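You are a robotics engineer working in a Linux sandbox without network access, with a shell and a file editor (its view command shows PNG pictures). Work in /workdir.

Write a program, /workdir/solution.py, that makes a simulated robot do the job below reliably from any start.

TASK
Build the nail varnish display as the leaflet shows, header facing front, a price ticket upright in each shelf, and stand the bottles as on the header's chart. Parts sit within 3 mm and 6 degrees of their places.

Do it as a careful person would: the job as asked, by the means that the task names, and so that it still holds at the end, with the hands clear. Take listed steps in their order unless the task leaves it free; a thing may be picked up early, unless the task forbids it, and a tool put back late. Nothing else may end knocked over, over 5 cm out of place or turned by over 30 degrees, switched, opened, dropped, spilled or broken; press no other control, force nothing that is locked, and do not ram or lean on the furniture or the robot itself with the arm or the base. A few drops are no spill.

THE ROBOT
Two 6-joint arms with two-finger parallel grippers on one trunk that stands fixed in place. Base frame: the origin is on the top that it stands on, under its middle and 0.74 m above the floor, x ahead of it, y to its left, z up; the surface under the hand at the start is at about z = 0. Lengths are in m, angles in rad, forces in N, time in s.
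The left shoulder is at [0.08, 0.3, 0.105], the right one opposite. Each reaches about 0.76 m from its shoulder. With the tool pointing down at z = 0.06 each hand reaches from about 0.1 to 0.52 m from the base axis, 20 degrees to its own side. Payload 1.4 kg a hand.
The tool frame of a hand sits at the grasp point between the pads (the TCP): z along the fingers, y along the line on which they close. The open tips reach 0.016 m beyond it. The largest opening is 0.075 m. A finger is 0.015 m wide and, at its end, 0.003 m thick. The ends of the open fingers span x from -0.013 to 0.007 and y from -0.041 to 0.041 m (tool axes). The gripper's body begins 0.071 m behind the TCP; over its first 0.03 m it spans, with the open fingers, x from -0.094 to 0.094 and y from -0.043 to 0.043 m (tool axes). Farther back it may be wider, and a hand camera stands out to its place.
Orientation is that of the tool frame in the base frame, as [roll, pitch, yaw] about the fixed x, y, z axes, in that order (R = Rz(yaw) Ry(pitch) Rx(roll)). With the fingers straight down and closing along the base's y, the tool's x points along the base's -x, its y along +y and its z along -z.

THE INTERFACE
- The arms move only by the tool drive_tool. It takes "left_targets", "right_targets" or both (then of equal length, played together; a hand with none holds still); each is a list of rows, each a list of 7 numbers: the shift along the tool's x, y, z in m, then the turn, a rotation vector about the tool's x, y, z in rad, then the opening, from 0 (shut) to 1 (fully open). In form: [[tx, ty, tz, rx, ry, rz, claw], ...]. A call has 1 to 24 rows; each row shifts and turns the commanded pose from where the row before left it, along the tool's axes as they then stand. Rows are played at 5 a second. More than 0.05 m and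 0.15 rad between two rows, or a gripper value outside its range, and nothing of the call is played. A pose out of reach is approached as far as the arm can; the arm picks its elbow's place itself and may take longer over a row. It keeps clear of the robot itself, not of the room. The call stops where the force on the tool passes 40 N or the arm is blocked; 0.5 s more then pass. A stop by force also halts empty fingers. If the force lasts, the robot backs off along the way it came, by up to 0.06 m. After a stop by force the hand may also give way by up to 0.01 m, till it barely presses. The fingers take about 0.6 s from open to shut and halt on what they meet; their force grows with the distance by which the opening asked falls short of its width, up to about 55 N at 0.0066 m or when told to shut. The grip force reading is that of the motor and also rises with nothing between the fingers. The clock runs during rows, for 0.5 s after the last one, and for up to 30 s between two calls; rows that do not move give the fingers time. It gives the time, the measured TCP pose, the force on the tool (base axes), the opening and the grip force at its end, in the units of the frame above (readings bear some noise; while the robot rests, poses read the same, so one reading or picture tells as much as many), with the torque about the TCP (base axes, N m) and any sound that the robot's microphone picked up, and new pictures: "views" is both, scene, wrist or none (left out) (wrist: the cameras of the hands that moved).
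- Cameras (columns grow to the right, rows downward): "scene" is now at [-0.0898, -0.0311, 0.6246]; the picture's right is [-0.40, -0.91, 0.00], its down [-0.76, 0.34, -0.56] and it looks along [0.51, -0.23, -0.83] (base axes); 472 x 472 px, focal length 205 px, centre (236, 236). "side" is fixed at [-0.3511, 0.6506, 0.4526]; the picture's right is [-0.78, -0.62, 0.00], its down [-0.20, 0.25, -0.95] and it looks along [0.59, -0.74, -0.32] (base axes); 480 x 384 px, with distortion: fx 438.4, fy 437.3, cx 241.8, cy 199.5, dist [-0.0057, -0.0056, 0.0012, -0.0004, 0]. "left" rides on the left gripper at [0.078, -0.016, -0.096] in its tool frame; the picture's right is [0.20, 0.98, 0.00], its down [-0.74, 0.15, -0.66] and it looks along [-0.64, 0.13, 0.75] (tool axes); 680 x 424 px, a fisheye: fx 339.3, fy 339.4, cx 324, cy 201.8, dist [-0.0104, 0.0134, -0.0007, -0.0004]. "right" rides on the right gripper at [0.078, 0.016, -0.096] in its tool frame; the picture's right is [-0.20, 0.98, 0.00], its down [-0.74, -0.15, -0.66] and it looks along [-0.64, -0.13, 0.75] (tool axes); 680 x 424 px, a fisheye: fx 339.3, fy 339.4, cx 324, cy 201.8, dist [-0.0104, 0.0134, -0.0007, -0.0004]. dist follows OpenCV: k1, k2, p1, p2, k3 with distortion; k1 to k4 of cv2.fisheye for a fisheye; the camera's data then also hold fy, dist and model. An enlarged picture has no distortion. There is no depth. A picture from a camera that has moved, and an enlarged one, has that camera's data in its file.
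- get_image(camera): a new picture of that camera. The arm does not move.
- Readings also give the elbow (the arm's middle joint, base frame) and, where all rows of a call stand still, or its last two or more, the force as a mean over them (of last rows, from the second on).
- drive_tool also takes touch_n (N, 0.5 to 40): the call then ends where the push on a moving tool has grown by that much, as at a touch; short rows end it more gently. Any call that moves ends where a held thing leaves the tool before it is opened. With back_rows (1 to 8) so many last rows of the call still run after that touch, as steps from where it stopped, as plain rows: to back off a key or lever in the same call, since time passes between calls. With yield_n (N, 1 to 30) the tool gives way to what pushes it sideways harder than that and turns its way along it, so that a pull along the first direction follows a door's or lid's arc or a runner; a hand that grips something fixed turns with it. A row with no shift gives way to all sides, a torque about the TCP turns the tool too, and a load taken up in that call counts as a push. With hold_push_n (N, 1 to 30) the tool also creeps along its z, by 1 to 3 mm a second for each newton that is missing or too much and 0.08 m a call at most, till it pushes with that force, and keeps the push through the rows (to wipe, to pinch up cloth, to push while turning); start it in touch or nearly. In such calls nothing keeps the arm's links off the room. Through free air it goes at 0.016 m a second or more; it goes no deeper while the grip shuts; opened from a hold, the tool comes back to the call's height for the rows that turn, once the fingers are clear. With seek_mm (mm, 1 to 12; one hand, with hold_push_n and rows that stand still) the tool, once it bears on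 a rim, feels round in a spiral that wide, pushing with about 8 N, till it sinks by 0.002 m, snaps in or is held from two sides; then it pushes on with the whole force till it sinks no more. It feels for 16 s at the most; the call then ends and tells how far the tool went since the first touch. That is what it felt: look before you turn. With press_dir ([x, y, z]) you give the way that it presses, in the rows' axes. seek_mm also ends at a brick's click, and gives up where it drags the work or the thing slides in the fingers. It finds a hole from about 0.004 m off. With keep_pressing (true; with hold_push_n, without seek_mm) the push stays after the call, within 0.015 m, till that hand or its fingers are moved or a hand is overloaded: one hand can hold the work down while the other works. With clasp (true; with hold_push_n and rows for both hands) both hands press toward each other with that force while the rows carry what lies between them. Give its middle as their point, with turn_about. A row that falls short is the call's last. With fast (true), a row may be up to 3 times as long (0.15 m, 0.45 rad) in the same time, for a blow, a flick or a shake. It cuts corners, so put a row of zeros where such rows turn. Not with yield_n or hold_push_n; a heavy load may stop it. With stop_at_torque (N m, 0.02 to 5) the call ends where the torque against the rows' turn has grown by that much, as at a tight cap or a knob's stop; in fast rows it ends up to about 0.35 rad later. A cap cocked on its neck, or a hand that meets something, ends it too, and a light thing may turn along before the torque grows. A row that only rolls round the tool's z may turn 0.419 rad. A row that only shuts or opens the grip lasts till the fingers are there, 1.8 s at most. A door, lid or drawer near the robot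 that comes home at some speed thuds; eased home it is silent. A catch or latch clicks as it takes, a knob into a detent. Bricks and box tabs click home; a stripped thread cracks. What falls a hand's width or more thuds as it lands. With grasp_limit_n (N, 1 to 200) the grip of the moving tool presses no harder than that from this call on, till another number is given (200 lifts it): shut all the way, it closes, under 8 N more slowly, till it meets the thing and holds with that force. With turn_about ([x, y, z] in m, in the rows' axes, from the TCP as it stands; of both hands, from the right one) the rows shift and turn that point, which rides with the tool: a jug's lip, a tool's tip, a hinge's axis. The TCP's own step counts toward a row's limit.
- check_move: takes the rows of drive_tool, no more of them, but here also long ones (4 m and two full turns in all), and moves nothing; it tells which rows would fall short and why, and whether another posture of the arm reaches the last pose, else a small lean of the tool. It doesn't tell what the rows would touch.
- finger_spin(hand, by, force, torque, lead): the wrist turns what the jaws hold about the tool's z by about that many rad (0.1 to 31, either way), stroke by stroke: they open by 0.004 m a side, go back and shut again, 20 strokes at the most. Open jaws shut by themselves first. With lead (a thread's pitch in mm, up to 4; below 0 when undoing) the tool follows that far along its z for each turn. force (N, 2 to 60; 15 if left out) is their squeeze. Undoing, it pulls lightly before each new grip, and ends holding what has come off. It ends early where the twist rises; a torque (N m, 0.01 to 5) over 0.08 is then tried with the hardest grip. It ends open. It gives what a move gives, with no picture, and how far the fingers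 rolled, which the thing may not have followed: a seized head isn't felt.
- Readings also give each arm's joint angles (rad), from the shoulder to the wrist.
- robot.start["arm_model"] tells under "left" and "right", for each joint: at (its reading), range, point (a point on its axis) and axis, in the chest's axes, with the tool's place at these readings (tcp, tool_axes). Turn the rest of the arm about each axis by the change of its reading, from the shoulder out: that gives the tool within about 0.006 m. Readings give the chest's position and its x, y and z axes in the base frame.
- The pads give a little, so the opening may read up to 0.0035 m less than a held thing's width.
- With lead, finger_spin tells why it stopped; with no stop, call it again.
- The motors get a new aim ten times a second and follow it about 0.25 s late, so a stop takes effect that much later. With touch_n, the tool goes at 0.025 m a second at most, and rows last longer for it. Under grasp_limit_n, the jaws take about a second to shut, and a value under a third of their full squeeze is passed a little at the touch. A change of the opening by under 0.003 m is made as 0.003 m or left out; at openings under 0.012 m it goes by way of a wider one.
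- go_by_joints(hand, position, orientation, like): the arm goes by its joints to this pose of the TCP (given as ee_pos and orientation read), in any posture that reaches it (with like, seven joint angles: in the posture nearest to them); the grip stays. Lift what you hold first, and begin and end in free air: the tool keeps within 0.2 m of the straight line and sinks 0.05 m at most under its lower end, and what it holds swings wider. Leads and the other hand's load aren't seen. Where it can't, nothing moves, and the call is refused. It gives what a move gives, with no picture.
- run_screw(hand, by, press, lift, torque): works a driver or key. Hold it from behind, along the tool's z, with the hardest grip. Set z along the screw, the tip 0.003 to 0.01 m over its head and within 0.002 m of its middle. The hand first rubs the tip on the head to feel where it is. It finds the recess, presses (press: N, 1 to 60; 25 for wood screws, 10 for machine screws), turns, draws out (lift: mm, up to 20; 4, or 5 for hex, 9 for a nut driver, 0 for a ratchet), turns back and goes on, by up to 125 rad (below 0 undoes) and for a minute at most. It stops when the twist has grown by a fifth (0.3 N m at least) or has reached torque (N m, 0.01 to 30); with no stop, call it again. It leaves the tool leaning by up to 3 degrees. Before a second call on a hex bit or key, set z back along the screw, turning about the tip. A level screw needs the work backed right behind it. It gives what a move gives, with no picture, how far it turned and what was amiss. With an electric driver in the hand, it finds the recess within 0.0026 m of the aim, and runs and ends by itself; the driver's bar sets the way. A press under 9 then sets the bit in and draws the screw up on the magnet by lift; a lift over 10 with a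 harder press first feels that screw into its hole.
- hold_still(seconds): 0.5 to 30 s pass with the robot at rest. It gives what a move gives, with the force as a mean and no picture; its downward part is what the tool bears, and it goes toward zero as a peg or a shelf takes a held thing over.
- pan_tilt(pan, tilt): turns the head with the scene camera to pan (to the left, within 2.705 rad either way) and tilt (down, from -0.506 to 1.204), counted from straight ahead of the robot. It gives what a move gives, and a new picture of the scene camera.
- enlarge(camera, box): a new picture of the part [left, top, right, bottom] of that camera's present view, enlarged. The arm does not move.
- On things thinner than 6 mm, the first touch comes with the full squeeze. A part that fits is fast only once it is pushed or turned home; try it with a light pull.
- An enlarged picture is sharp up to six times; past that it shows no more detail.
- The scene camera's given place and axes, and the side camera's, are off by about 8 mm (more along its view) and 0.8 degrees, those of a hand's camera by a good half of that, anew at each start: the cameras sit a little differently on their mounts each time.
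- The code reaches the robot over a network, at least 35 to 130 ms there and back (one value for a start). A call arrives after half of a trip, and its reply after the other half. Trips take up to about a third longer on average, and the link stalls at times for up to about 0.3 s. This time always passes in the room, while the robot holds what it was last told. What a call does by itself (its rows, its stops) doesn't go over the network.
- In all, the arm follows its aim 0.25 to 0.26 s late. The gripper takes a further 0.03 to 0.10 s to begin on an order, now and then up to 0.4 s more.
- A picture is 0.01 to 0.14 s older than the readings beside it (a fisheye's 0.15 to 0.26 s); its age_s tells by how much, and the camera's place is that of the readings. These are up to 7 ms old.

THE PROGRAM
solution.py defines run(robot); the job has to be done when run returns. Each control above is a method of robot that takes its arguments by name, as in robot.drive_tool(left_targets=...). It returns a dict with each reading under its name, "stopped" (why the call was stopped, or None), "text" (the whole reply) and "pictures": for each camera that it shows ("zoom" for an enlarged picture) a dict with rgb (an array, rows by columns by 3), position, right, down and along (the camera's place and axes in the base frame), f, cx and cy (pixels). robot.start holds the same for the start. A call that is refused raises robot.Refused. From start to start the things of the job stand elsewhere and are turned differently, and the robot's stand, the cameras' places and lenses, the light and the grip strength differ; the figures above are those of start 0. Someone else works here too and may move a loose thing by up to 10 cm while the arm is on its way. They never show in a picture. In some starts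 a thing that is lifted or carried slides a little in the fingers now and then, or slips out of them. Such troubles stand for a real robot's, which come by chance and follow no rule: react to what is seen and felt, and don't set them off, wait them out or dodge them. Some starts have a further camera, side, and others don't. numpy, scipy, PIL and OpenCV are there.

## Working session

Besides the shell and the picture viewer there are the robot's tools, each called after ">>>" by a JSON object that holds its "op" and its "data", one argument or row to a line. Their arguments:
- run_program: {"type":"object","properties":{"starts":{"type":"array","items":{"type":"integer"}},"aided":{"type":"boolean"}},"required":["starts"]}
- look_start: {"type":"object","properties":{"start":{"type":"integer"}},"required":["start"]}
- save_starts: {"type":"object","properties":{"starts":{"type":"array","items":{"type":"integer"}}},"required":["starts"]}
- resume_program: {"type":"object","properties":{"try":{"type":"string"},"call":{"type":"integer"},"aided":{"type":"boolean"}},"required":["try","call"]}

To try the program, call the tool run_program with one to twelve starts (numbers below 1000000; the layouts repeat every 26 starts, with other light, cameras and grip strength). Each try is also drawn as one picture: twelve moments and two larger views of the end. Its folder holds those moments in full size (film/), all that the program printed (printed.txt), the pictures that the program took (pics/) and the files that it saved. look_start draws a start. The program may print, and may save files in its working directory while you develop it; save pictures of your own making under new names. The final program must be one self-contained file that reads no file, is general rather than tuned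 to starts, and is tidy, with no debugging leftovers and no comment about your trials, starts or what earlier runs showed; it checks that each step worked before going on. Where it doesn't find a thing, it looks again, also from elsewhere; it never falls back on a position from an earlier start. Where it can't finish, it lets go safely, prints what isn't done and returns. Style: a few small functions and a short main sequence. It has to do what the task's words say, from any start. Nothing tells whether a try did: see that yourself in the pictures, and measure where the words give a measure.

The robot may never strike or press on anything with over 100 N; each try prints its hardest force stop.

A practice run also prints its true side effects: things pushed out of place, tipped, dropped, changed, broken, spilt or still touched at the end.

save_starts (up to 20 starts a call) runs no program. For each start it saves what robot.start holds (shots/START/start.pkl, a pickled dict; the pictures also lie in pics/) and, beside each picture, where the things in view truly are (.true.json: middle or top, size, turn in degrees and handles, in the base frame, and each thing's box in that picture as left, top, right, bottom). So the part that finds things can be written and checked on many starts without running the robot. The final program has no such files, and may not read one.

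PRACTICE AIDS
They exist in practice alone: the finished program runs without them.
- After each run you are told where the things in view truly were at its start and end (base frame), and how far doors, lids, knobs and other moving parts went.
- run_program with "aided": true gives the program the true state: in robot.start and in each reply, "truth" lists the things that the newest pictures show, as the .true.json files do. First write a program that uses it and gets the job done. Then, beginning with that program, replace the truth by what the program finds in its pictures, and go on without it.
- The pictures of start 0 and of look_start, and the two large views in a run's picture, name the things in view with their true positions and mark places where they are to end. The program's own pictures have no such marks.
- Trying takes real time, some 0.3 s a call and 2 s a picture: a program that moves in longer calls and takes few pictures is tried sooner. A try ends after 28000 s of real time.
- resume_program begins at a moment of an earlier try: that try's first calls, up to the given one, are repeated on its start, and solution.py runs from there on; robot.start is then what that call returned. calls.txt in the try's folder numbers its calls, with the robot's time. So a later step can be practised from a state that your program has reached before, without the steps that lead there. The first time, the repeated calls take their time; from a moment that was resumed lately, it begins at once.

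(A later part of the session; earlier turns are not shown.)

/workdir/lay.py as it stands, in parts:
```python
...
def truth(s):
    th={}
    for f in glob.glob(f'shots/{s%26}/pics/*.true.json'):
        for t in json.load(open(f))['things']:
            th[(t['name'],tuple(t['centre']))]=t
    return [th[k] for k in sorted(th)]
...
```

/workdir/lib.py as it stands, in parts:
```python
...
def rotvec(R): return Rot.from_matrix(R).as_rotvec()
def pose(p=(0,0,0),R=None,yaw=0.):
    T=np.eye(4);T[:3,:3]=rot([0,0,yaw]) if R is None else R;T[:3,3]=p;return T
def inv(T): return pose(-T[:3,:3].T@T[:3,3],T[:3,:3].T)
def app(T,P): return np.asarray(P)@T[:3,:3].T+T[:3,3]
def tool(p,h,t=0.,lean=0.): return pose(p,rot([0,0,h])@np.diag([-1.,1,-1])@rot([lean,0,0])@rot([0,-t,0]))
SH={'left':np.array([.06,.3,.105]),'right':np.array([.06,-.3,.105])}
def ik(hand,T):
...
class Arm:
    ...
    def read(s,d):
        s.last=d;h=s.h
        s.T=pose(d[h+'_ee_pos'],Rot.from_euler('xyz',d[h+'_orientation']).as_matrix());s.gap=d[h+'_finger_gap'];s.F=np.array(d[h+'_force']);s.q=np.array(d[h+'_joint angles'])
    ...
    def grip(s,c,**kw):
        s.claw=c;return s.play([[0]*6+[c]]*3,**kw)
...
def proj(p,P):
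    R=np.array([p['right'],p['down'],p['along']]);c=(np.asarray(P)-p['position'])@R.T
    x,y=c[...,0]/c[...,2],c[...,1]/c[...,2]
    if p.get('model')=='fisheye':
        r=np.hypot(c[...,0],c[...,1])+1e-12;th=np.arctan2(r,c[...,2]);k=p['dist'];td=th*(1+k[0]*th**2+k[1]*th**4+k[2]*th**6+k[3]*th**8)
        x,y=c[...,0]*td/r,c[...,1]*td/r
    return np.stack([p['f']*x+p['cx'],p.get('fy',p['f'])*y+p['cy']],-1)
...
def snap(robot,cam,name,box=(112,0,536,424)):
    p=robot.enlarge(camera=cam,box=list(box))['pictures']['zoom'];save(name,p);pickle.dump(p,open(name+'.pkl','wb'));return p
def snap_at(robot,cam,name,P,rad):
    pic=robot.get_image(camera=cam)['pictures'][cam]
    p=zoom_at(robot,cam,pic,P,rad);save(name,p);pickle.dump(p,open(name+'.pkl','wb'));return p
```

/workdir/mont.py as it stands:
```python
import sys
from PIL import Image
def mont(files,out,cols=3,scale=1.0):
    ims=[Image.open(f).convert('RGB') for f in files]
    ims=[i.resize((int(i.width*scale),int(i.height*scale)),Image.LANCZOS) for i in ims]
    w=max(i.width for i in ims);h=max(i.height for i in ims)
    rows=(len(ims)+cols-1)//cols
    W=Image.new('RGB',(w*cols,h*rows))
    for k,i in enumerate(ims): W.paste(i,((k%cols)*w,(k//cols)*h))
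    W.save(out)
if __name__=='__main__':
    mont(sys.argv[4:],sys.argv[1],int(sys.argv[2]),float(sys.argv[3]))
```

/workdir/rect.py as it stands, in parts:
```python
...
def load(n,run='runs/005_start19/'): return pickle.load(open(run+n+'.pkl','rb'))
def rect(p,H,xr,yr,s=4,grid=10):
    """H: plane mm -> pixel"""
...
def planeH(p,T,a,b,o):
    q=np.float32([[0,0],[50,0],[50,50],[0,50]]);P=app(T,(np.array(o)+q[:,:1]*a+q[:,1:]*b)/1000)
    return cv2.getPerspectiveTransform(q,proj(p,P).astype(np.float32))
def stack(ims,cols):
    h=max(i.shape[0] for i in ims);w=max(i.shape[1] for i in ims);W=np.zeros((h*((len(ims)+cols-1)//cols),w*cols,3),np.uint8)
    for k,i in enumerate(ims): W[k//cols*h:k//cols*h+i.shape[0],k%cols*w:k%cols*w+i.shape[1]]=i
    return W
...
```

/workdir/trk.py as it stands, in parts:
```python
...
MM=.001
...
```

View /tmp/m.png

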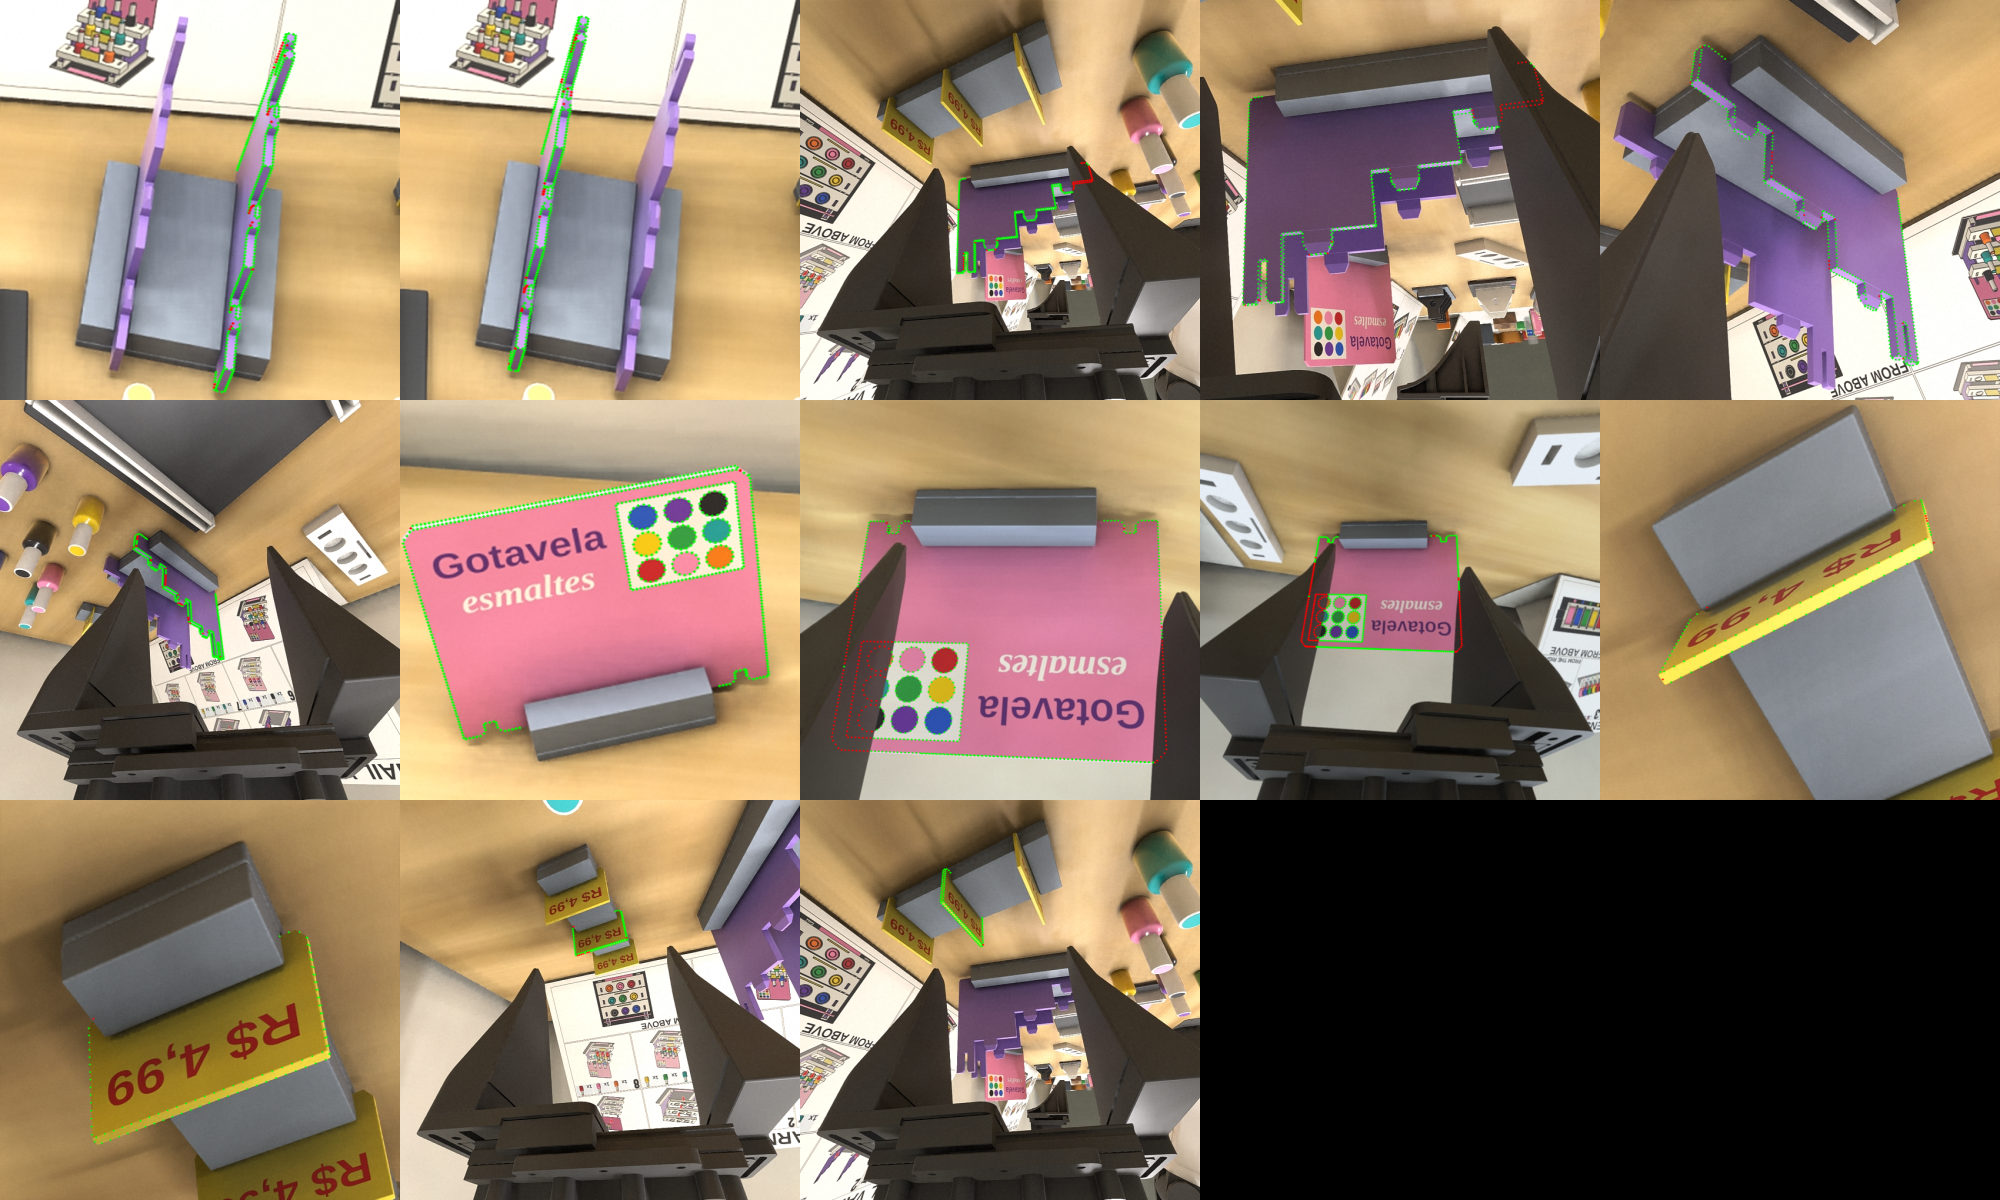

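```bash
cd /workdir
cat > solution.py <<'EOF'
import sys; sys.path.insert(0,'/workdir')
from lib import *
def run(robot):
    R=Arm(robot,'right');L=Arm(robot,'left')
    def go(A,T,**k):
        m=ik(A.h,T)[1].min()
        if m<0.02: print('unreach',m,T[:3,3])
        A.go(T,**k);A.go(T)
    def keep(n,A): pickle.dump((A.T,A.gap),open(n+'_T.pkl','wb'))
    go(L,tool([.3,.4,.16],30*D,15*D))
    go(R,tool([.3,-.25,.18],20*D,20*D))
    eye=np.array(robot.start['pictures']['scene']['position'])
    def facing(axis,sign,P):
        v=unit_(eye-P)*sign;best=None
        for a in np.arange(0,360,5)*D:
            e1=unit_(np.cross(v,[0,0,1.]));e2=np.cross(v,e1);z=np.cos(a)*e1+np.sin(a)*e2
            M=np.c_[np.cross(v,z),v,z] if axis==1 else np.c_[v,np.cross(z,v),z]
            T=pose(P-M@[0,0,-.05],M);m=ik('right',T)[1].min()
            if best is None or m>best[0]: best=(m,T)
        print(axis,sign,best[0]);return best
    unit_=lambda v:v/np.linalg.norm(v)
    for n,ax,sg in (('gy',1,1),('gy2',1,-1),('gx',0,1),('gx2',0,-1)):
        m,T=facing(ax,sg,np.array([.27,-.1,.3]))
        if m<.03: continue
        try: R.read(robot.go_by_joints(hand='right',position=list(T[:3,3]),orientation=list(Rot.from_matrix(T[:3,:3]).as_euler('xyz'))))
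        except robot.Refused as e: print(e);continue
        for c in (1,0):
            R.grip(c);R.grip(c);snap_at(robot,'scene',n+str(c),app(R.T,[-.01,0,-.07]),.13);keep(n+str(c),R);snap_at(robot,'scene',n+str(c)+'z',app(R.T,[-.0,0,-.01]),.05);snap(robot,'right',n+str(c)+'w')
    T=tool([.3,-.05,.14],0,10*D)
    R.read(robot.go_by_joints(hand='right',position=list(T[:3,3]),orientation=list(Rot.from_matrix(T[:3,:3]).as_euler('xyz'))))
    R.grip(.5)
    go(R,tool([.298,-.029,.06],1*D));go(R,tool([.298,-.029,.026],1*D),step=.01);print(R.F)
    R.grip(0);print('gap',R.gap,R.last['right_gripper_force']);snap(robot,'right','base0')
    go(R,tool([.298,-.029,.10],1*D),step=.015);print(R.F,robot.hold_still(seconds=1)['right_force'],R.T);snap(robot,'right','base1');snap_at(robot,'side','base1s',[.3,.03,.08],.2)
    B=pose([.27,.06,0],yaw=-44*D);T=B@tool([.07,0,.10],90*D);go(R,T,turn=.06);T[2,3]=.035;go(R,T,step=.015);T[2,3]=.024;R.go(T,step=.005);print(R.F,R.T)
    R.grip(.5);T[2,3]=.1;go(R,T);snap_at(robot,'scene','base2',[.3,.03,.0],.2)
EOF
```

```text
(no output)
```

>>> {"op": "run_program", "data": {
  "starts": [19]
}}

```text
start 19: the program ran to its end; ended at 57 s after 73 calls; force stops 0; side effects: none; picture: runs/006_start19/film.png
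truly, at the start (base frame, m): black display base middle [0.298, 0.041, 0.013], turned -89.0 degrees; purple stepped side middle [0.415, -0.108, 0.062], turned -97.0 degrees; purple stepped side middle [0.408, -0.164, 0.062], turned -97.0 degrees; white shelf bar middle [0.241, 0.273, 0.008], turned -78.0 degrees; white shelf bar middle [0.353, 0.37, 0.008], turned 113.0 degrees; white shelf bar middle [0.565, 0.067, 0.008], turned -175.0 degrees; pink header card middle [0.536, 0.228, 0.074], turned -67.0 degrees; yellow price ticket middle [0.375, -0.302, 0.023], turned -81.0 degrees; yellow price ticket middle [0.425, -0.294, 0.023], turned -81.0 degrees; yellow price ticket middle [0.474, -0.287, 0.023], turned -81.0 degrees; red nail varnish middle [0.173, -0.178, 0.033], turned -64.0 degrees; pink nail varnish middle [0.292, -0.228, 0.033], turned -80.0 degrees; orange nail varnish middle [0.164, -0.251, 0.033], turned -85.0 degrees; yellow nail varnish middle [0.285, -0.102, 0.033], turned -81.0 degrees; green nail varnish middle [0.168, -0.06, 0.033], turned -128.0 degrees; teal nail varnish middle [0.292, -0.283, 0.033], turned 45.0 degrees
truly, at the end (base frame, m): black display base middle [0.267, 0.075, 0.02], turned -46.0 degrees; purple stepped side middle [0.415, -0.108, 0.062], turned -97.0 degrees; purple stepped side middle [0.408, -0.164, 0.062], turned -97.0 degrees; white shelf bar middle [0.241, 0.273, 0.008], turned -78.0 degrees; white shelf bar middle [0.353, 0.37, 0.008], turned 113.0 degrees; white shelf bar middle [0.565, 0.067, 0.008], turned -175.0 degrees; pink header card middle [0.536, 0.228, 0.074], turned -67.0 degrees; yellow price ticket middle [0.425, -0.294, 0.023], turned -81.0 degrees; yellow price ticket middle [0.474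, -0.287, 0.023], turned -81.0 degrees; red nail varnish middle [0.173, -0.178, 0.033], turned -64.0 degrees; pink nail varnish middle [0.292, -0.228, 0.033], turned -80.0 degrees; orange nail varnish middle [0.164, -0.251, 0.033], turned -85.0 degrees; yellow nail varnish middle [0.285, -0.102, 0.033], turned -81.0 degrees; green nail varnish middle [0.168, -0.06, 0.033], turned -128.0 degrees; teal nail varnish middle [0.292, -0.283, 0.033], turned 45.0 degrees; blue nail varnish middle [0.231, -0.245, 0.033], turned -107.0 degrees
1 1 0.6533466549968767
1 -1 -0.2592893549508837
0 1 0.44754266608604265
0 -1 0.7081875740633181
[-1.2  0.1  1.3]
gap 0.0141 49.7
[  0.    1.3 -16.2] [0.6, 0.8, -15.7] [[-0.9998  0.0019 -0.0212  0.3018]
 [ 0.0036  0.9969 -0.0784 -0.0372]
 [ 0.021  -0.0785 -0.9967  0.0812]
 [ 0.      0.      0.      1.    ]]
[ 3.4  8.1 -2.8] [[-0.6946 -0.7193 -0.0082  0.3156]
 [-0.719   0.6938  0.0413  0.0208]
 [-0.024   0.0346 -0.9991  0.0329]
 [ 0.      0.      0.      1.    ]]
```

```bash
cd /workdir/runs/006_start19; python3 ../../mont.py /tmp/m.png 4 0.9 gy1.png gy0z.png gx1.png gx0.png gx21.png gx20z.png base1s.png base2.png
```

```text
(no output)
```

View /tmp/m.png

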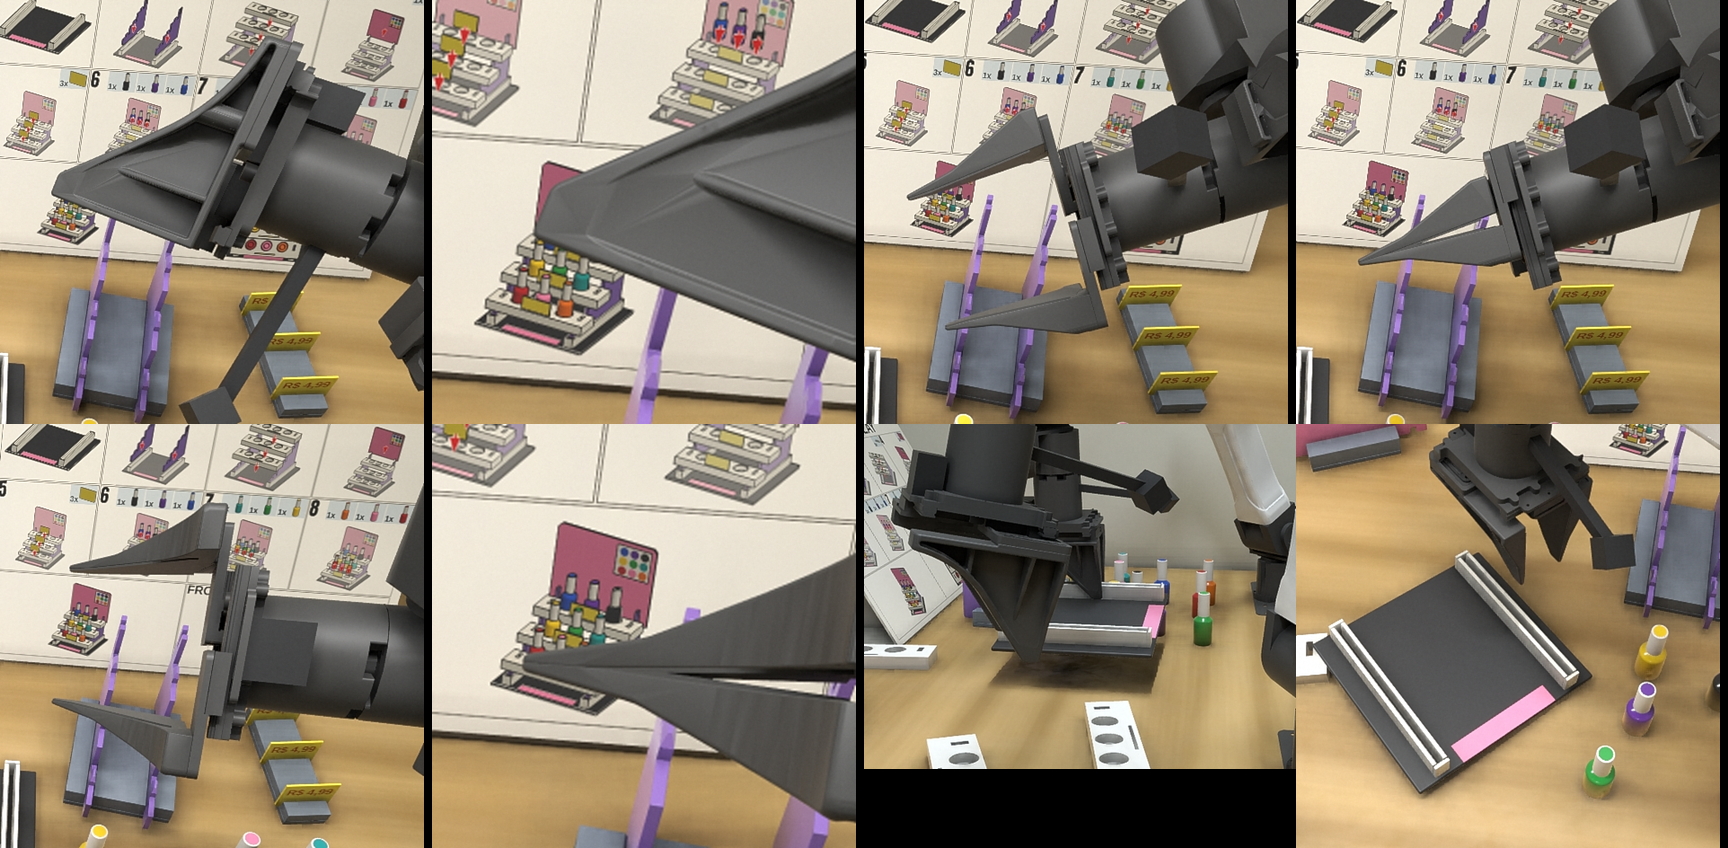

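```bash
cd /workdir; cat > /tmp/g.py <<'EOF'
import sys;sys.path.insert(0,'/workdir')
from rect import *
r='runs/006_start19/';X,Y,Z=np.eye(3)
def R_(n,a,b,o,xr,yr,s,z=''):
    p=load(n+z,r);T,g=load(n+'_T',r);p['rgb']=(255*(p['rgb']/255.)**.6).astype(np.uint8);return rect(p,planeH(p,T,a,b,o),xr,yr,s)
a=R_('gy0',X,Z,[0,0,0],(-110,110),(-190,30),3);b=R_('gy0',X,Z,[0,0,0],(-60,30),(-60,30),7,'z');c=R_('gx21',Y,Z,[-20,0,0],(-110,110),(-190,30),3);d=R_('gx20',Y,Z,[-5,0,0],(-45,45),(-60,30),7,'z');e=R_('gx0',Y,Z,[0,0,0],(-110,110),(-190,30),3);f=R_('gx1',Y,Z,[0,0,0],(-110,110),(-190,30),3)
cv2.imwrite('/tmp/m.png',stack([a,c,e,b,d,f],3))
EOF
python3 /tmp/g.py
```

```text
(no output)
```

View /tmp/m.png

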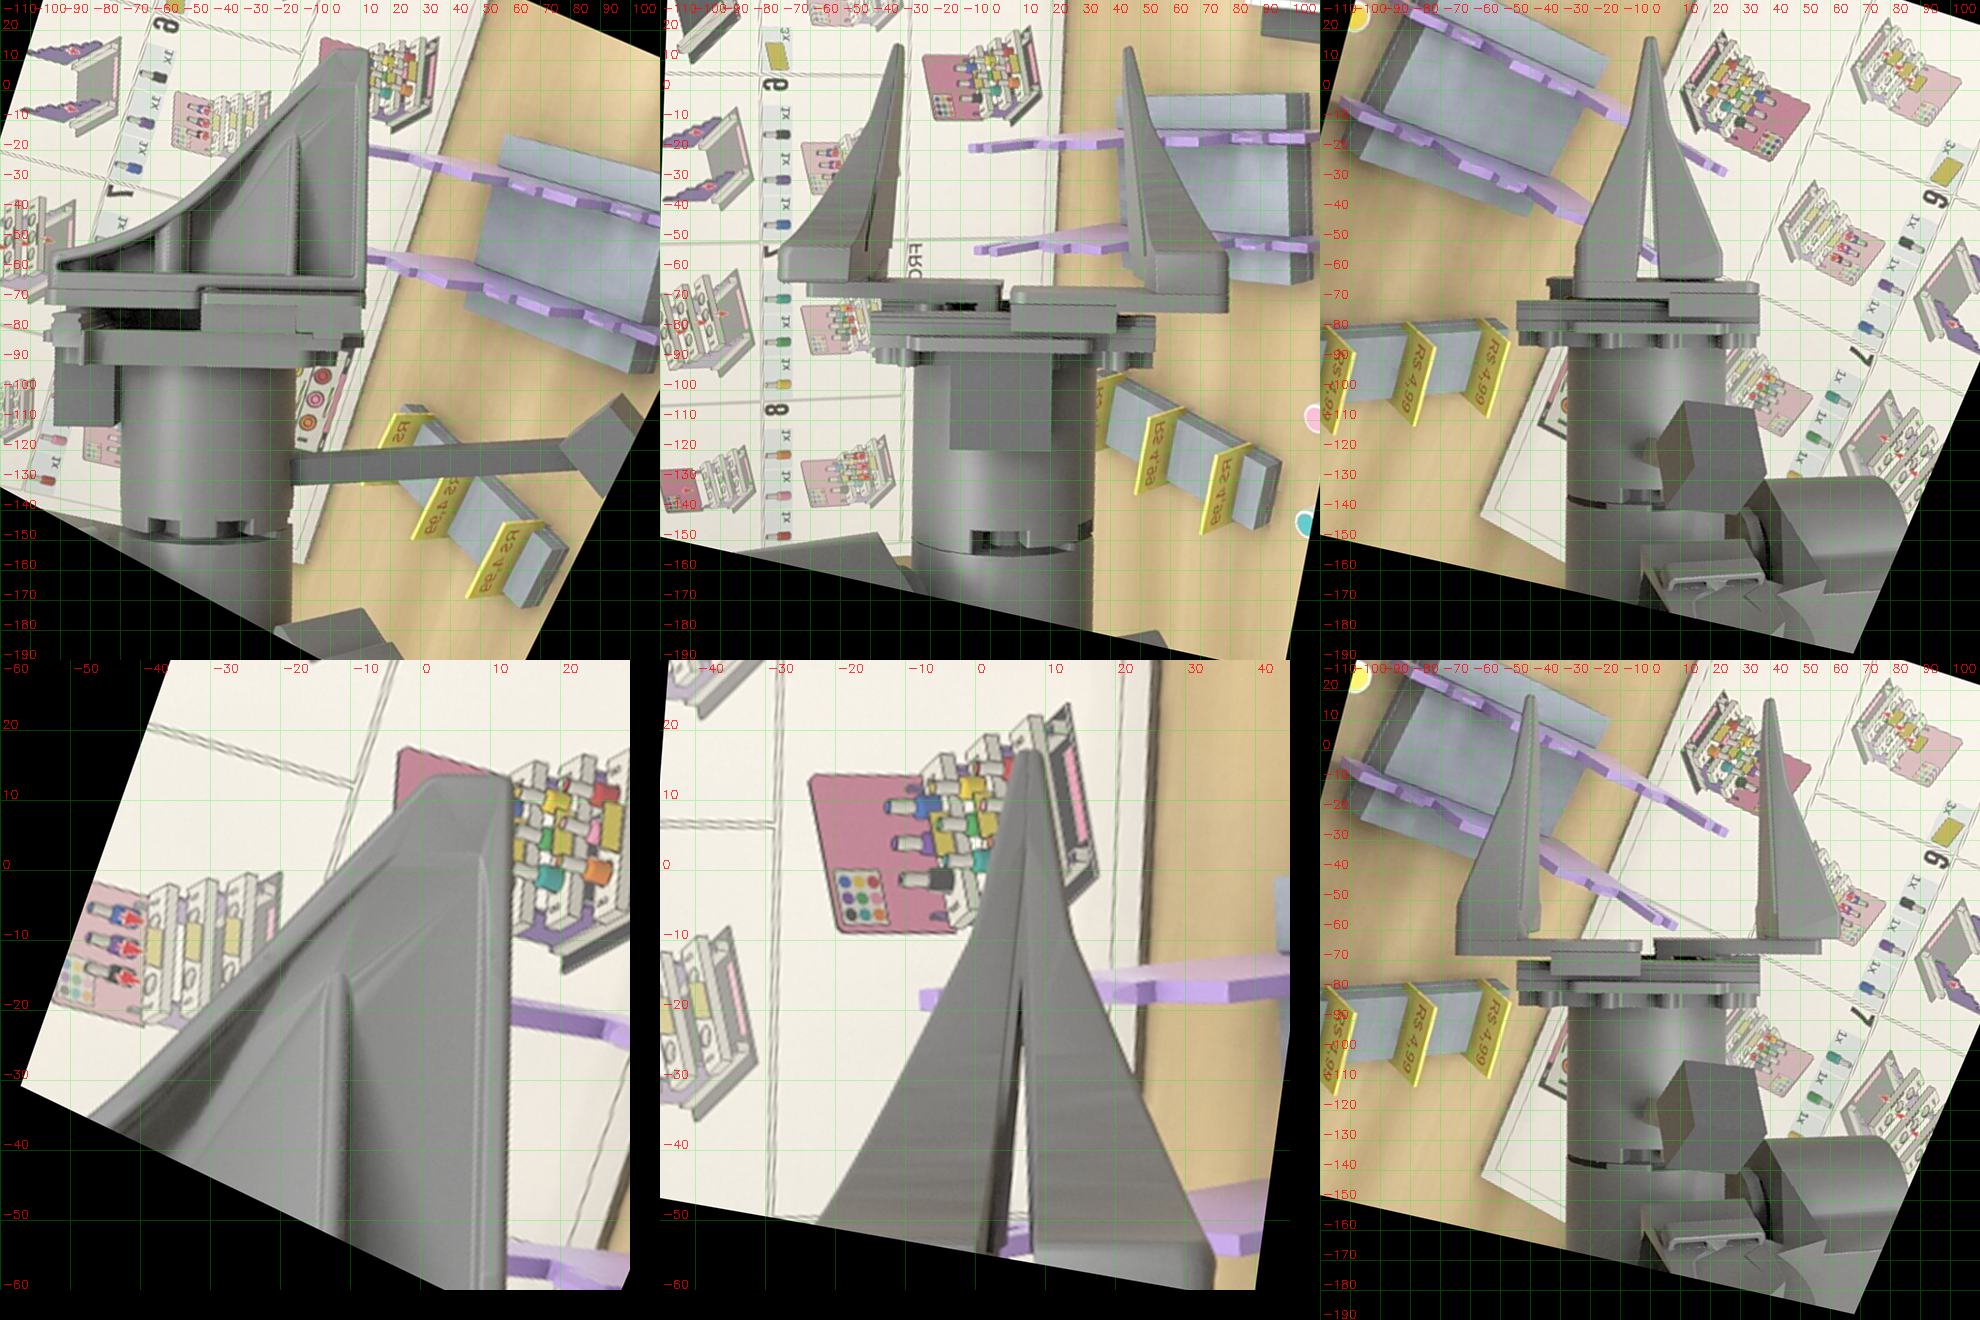

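```bash
cd /workdir
cat > /tmp/g.py <<'EOF'
import sys;sys.path.insert(0,'/workdir')
from rect import *
from lay import truth
ims=[]
for s in (0,3,8,12,18,22,24,25,5):
    p=pickle.load(open(f'shots/{s}/start.pkl','rb'))['pictures']['scene']
    X,Y=np.meshgrid(np.arange(.9,-.15,-.0025),np.arange(.85,-.95,-.003),indexing='ij')
    u=proj(p,np.stack([X,Y,0*X],-1)).astype(np.float32);im=cv2.remap(p['rgb'][...,::-1].copy(),u[...,0],u[...,1],cv2.INTER_CUBIC)
    for x in (0,.2,.4,.6,.8): cv2.line(im,(0,int((.9-x)/.0025)),(999,int((.9-x)/.0025)),(0,160,0),1)
    for y in np.arange(-.8,.81,.2): cv2.line(im,(int((.85-y)/.003),0),(int((.85-y)/.003),999),(0,160,0) if abs(y)>.01 else (0,0,255),1)
    cv2.putText(im,str(s),(5,20),0,.7,(0,0,255),2);ims.append(im)
cv2.imwrite('/tmp/m.png',stack(ims,3))
EOF
python3 /tmp/g.py
```

```text
(no output)
```

View /tmp/m.png

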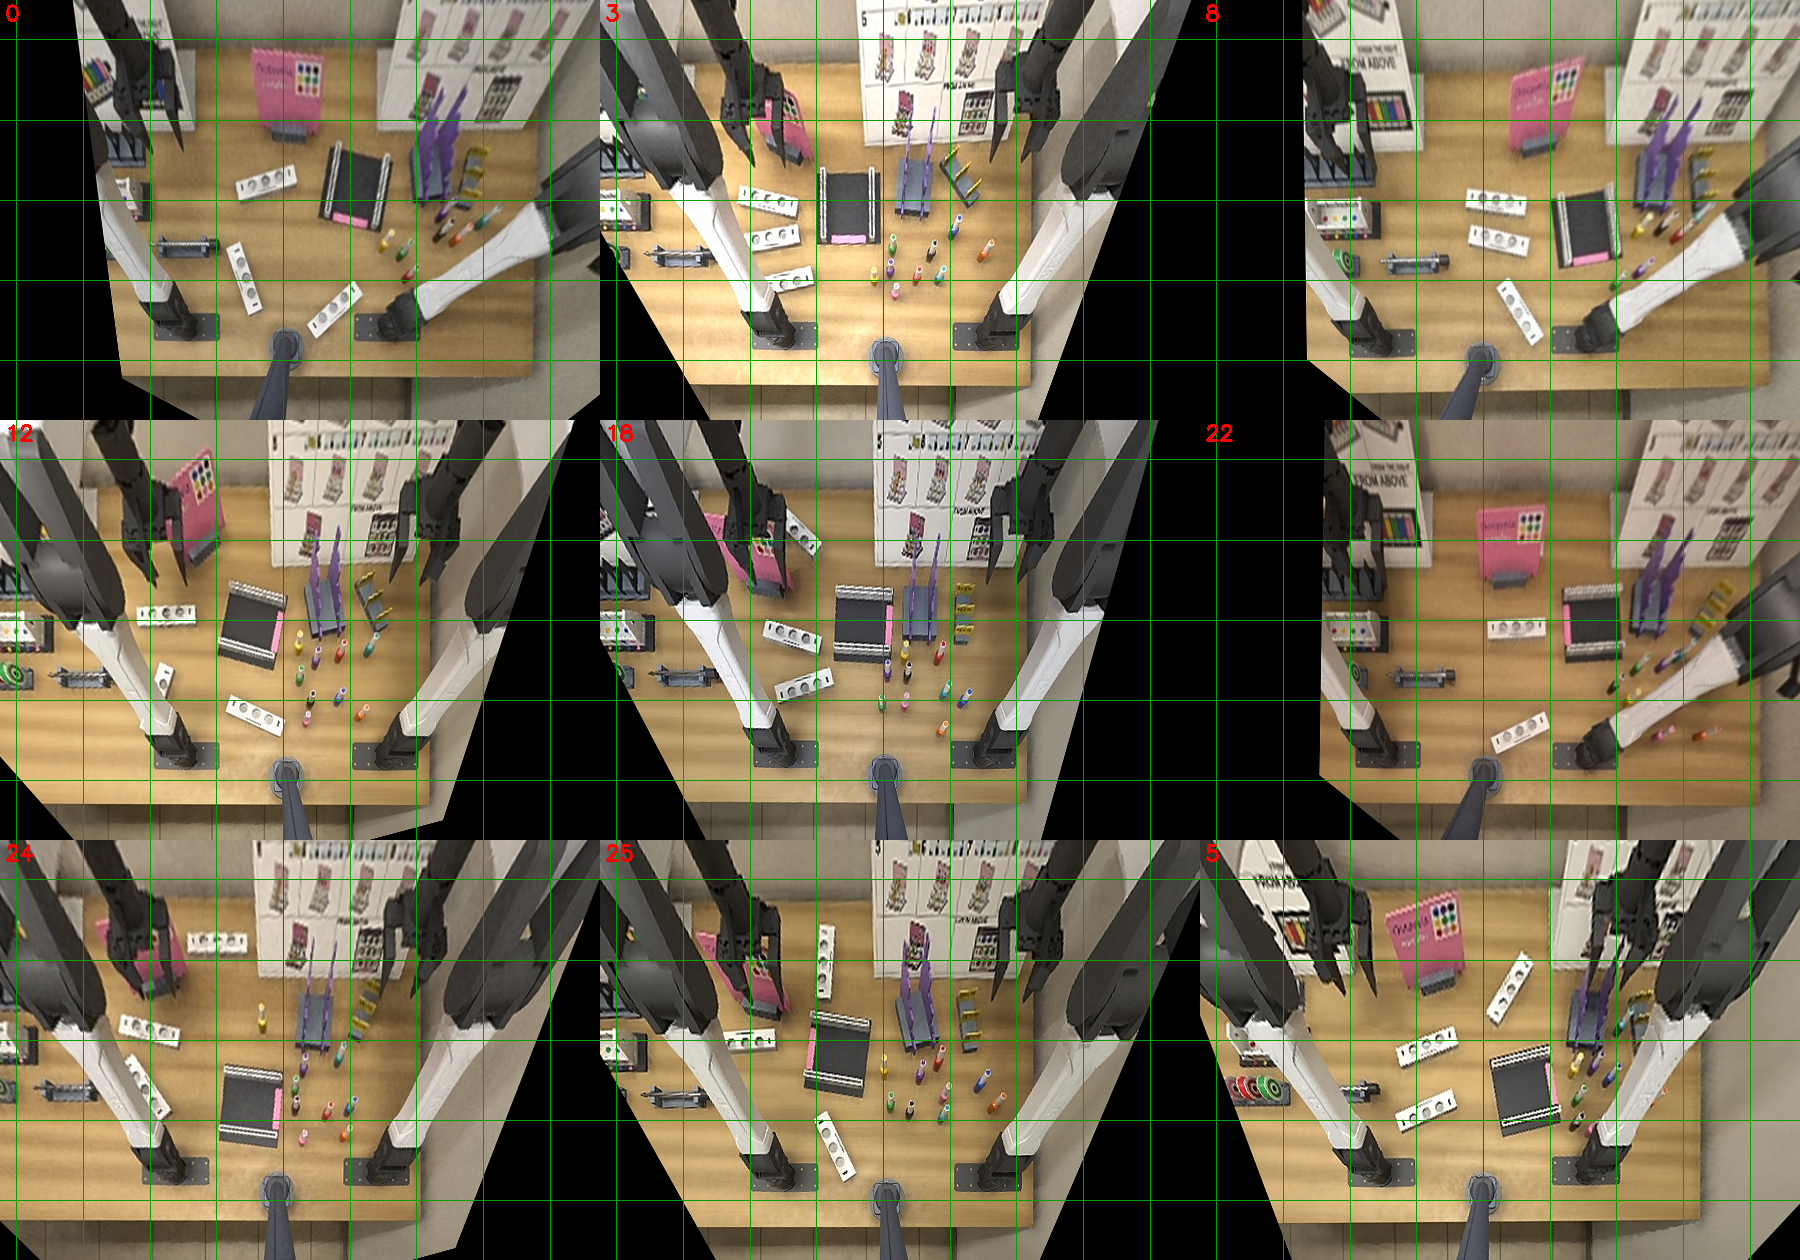

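```bash
cd /workdir; cat > feas.py <<'EOF'
from trk import *
from lay import truth
import itertools
def P(x=0,y=0,z=0,yaw=0): return pose(np.array([x,y,z])*MM,yaw=yaw)
def up(T,z):
    T=T.copy();T[...,2,3]+=z;return T
def tl(x,y,z,h,t): return tool(np.array([x,y,z])*MM,h*D,t*D)
def card_ok(G,pts):
    Q=app(inv(G),pts*MM)/MM
    return not ((Q[:,2]<-56)&(Q[:,0]>-104)&(Q[:,0]<14)).any() and not ((Q[:,2]<-85)&(Q[:,0]>-20)&(Q[:,0]<110)).any()
hp=np.array([(x,0,z) for x in np.linspace(-86,86,18) for z in np.linspace(0,135,14)])
GR=dict(side=[tl(0,22,z,90,t) for t,z in ((0,64),(10,64),(20,62),(30,62),(40,62),(-10,70),(-20,76))],
 shelf=[tl(x,0,19,h,t) for h in (0,180) for t in (-20,-10,0,10,20,30,40) for x in (0,)],
 ticket=[tl(0,0,33,h,t) for h in (0,180) for t in (-30,-20,-10,0,10,20,30)],
 header=[G for G in [tl(x,0,z,h,t) for h in (0,180) for t in range(-100,101,10) for x in (-74,-50,-25,0,25,50,74) for z in (60,80,100,122)] if card_ok(G,hp) and app(G,[.089,0,-.11])[2]>.035 and app(G,[0,0,-.166])[2]>.06 and app(G,[-.097,0,-.09])[2]>.02])
GR={k:np.array(v) for k,v in GR.items()}
LIFT=dict(side=.035,shelf=.03,ticket=.025,header=.035)
def marg(h,T,lift): return np.minimum(ik(h,T)[1].min(-1),ik(h,up(T,lift))[1].min(-1))
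SEAT=dict(side=[P(-70,0,6),P(70,0,6)],shelf=[P(0,-56,30),P(0,-10,58),P(0,36,86)],header=[P(0,69.5,90)],ticket=[P(0,-71.5,36),P(0,-25.5,64),P(0,20.5,92)])
def things(s):
    o={}
    for t in truth(s):
        k=[k for k in ('base','side','shelf','header','ticket','varnish') if k in t['name']][0]
        o.setdefault(k,[]).append(pose([*t['centre'][:2],t['foot_top_z'][0]],yaw=t['yaw']*D))
    return o
def picks(th): return {k:[{h:marg(h,T@GR[k],LIFT[k]) for h in SH} for T in th[k]] for k in GR}
def score(pk,B):
    out={}
    for k in GR:
        pl=[{h:marg(h,B@S@GR[k],.025) for h in SH} for S in SEAT[k]]
        M=np.array([[max(np.minimum(p[h],q[h]).max() for h in SH) for q in pl] for p in pk[k]])
        out[k]=max(min(M[i,j] for i,j in enumerate(pm)) for pm in itertools.permutations(range(len(M))))
        if k=='shelf': out['shelfplace']=min(max(q[h].max() for h in SH) for q in pl)
    BG=np.array([tl(0,0,58,h,t) for h in range(0,360,20) for t in (0,15,30)])
    fr=np.array([abs(h-90)<75 and t>=15 for h in range(0,360,20) for t in (0,15,30)])
    out['bottle']=min(marg('right',B@P(x,y,z)@BG[fr],.025).max() for x in (-40,40) for y,z in ((-50,35),(42,91)))
    return out
if __name__=='__main__':
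  print(len(GR['header']))
  for s in range(26):
    th=things(s);pk=picks(th);B=th['base'][0]
    print(s,B[:2,3],int(rotvec(B[:3,:3])[2]/D),'pick',{k:[round(float(max(p[h].max() for h in SH)),2) for p in v] for k,v in pk.items() if k in('shelf','header')},'| both',' '.join(f'{k}:{v:.2f}' for k,v in score(pk,B).items()))
EOF
python3 feas.py
```

```text
316
0 [ 0.393 -0.201] -102 pick {'shelf': [0.91, 0.87, 1.03], 'header': [0.53]} | both side:0.82 shelf:0.43 shelfplace:0.43 ticket:0.18 header:0.08 bottle:0.57
1 [ 0.247 -0.011] 2 pick {'shelf': [0.63, 0.5, 1.11], 'header': [0.28]} | both side:0.84 shelf:0.47 shelfplace:0.53 ticket:0.32 header:-0.19 bottle:0.57
2 [ 0.31  -0.213] 0 pick {'shelf': [0.93, 0.83, 0.74], 'header': [0.85]} | both side:0.47 shelf:0.64 shelfplace:0.73 ticket:0.12 header:0.34 bottle:0.50
3 [0.373 0.11 ] -89 pick {'shelf': [0.4, 0.52, 0.62], 'header': [0.43]} | both side:0.42 shelf:0.26 shelfplace:0.48 ticket:-0.14 header:0.42 bottle:-0.34
4 [ 0.405 -0.224] -91 pick {'shelf': [0.55, 0.86, 1.06], 'header': [0.66]} | both side:0.86 shelf:0.19 shelfplace:0.19 ticket:0.10 header:0.30 bottle:0.56
5 [ 0.252 -0.122] 11 pick {'shelf': [0.9, 0.87, 0.55], 'header': [0.58]} | both side:0.61 shelf:0.15 shelfplace:0.71 ticket:0.52 header:-0.05 bottle:0.52
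6 [ 0.353 -0.012] 82 pick {'shelf': [0.93, 0.53, -0.24], 'header': [0.99]} | both side:-0.14 shelf:-0.24 shelfplace:0.86 ticket:0.20 header:-0.00 bottle:0.26
7 [ 0.379 -0.126] -87 pick {'shelf': [0.95, 0.62, 0.97], 'header': [0.44]} | both side:0.86 shelf:0.13 shelfplace:0.39 ticket:0.26 header:0.32 bottle:0.55
8 [ 0.33  -0.307] -83 pick {'shelf': [0.71, 0.99, 1.0], 'header': [0.66]} | both side:0.70 shelf:0.21 shelfplace:0.22 ticket:0.11 header:0.54 bottle:0.57
9 [ 0.338 -0.215] -91 pick {'shelf': [0.68, 0.73, 1.02], 'header': [0.87]} | both side:0.80 shelf:0.28 shelfplace:0.28 ticket:0.12 header:-0.12 bottle:0.58
10 [0.379 0.096] -98 pick {'shelf': [1.02, 0.53, 0.5], 'header': [-0.1]} | both side:0.21 shelf:0.34 shelfplace:0.34 ticket:0.04 header:-0.10 bottle:-0.28
11 [ 0.403 -0.223] -87 pick {'shelf': [0.93, 1.09, 1.1], 'header': [0.89]} | both side:0.85 shelf:0.14 shelfplace:0.17 ticket:0.05 header:0.41 bottle:0.57
12 [0.385 0.1  ] -12 pick {'shelf': [1.06, 0.52, 0.5], 'header': [0.68]} | both side:0.20 shelf:0.07 shelfplace:0.98 ticket:-0.15 header:0.68 bottle:-0.32
13 [ 0.35  -0.099] -89 pick {'shelf': [0.98, 0.74, 0.21], 'header': [0.97]} | both side:0.86 shelf:0.21 shelfplace:0.53 ticket:0.03 header:0.28 bottle:0.56
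14 [ 0.375 -0.329] -178 pick {'shelf': [0.62, 0.91, 0.89], 'header': [0.99]} | both side:0.28 shelf:-0.20 shelfplace:0.79 ticket:-0.25 header:-0.28 bottle:0.56
15 [ 0.342 -0.104] -81 pick {'shelf': [1.04, 1.05, -0.13], 'header': [0.6]} | both side:0.86 shelf:-0.41 shelfplace:0.49 ticket:0.30 header:0.56 bottle:0.57
16 [ 0.363 -0.202] -89 pick {'shelf': [0.61, 1.0, 0.11], 'header': [1.07]} | both side:0.85 shelf:0.11 shelfplace:0.27 ticket:0.16 header:0.59 bottle:0.58
17 [0.215 0.123] 6 pick {'shelf': [0.47, 0.54, -0.07], 'header': [1.14]} | both side:0.55 shelf:-0.07 shelfplace:0.43 ticket:0.21 header:0.02 bottle:0.11
18 [0.387 0.064] -2 pick {'shelf': [0.56, 0.55, 0.11], 'header': [0.18]} | both side:0.18 shelf:0.11 shelfplace:0.89 ticket:-0.02 header:-0.12 bottle:-0.17
19 [0.298 0.041] -89 pick {'shelf': [0.53, 0.55, 0.45], 'header': [0.54]} | both side:0.47 shelf:-0.08 shelfplace:0.76 ticket:0.25 header:0.54 bottle:0.32
20 [ 0.415 -0.204] -7 pick {'shelf': [1.0, 0.98, 0.88], 'header': [0.9]} | both side:0.42 shelf:-0.20 shelfplace:0.90 ticket:0.34 header:-0.47 bottle:0.55
21 [ 0.411 -0.209] 72 pick {'shelf': [0.95, 0.94, 1.08], 'header': [0.39]} | both side:-0.54 shelf:0.02 shelfplace:0.59 ticket:0.39 header:-0.42 bottle:0.04
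22 [ 0.393 -0.317] -176 pick {'shelf': [1.03, 0.84, -0.1], 'header': [0.59]} | both side:0.24 shelf:-0.10 shelfplace:0.86 ticket:-0.41 header:0.19 bottle:0.57
23 [0.356 0.031] 11 pick {'shelf': [0.84, 0.5, -0.25], 'header': [0.49]} | both side:0.29 shelf:-0.25 shelfplace:0.66 ticket:0.40 header:0.00 bottle:0.14
24 [0.22  0.075] -6 pick {'shelf': [0.66, 0.7, -0.28], 'header': [0.07]} | both side:0.92 shelf:-0.28 shelfplace:0.62 ticket:0.08 header:0.07 bottle:0.39
25 [0.36  0.142] 172 pick {'shelf': [0.89, 0.57, 0.77], 'header': [0.29]} | both side:-0.26 shelf:-0.58 shelfplace:0.84 ticket:-0.39 header:0.19 bottle:-0.86
```

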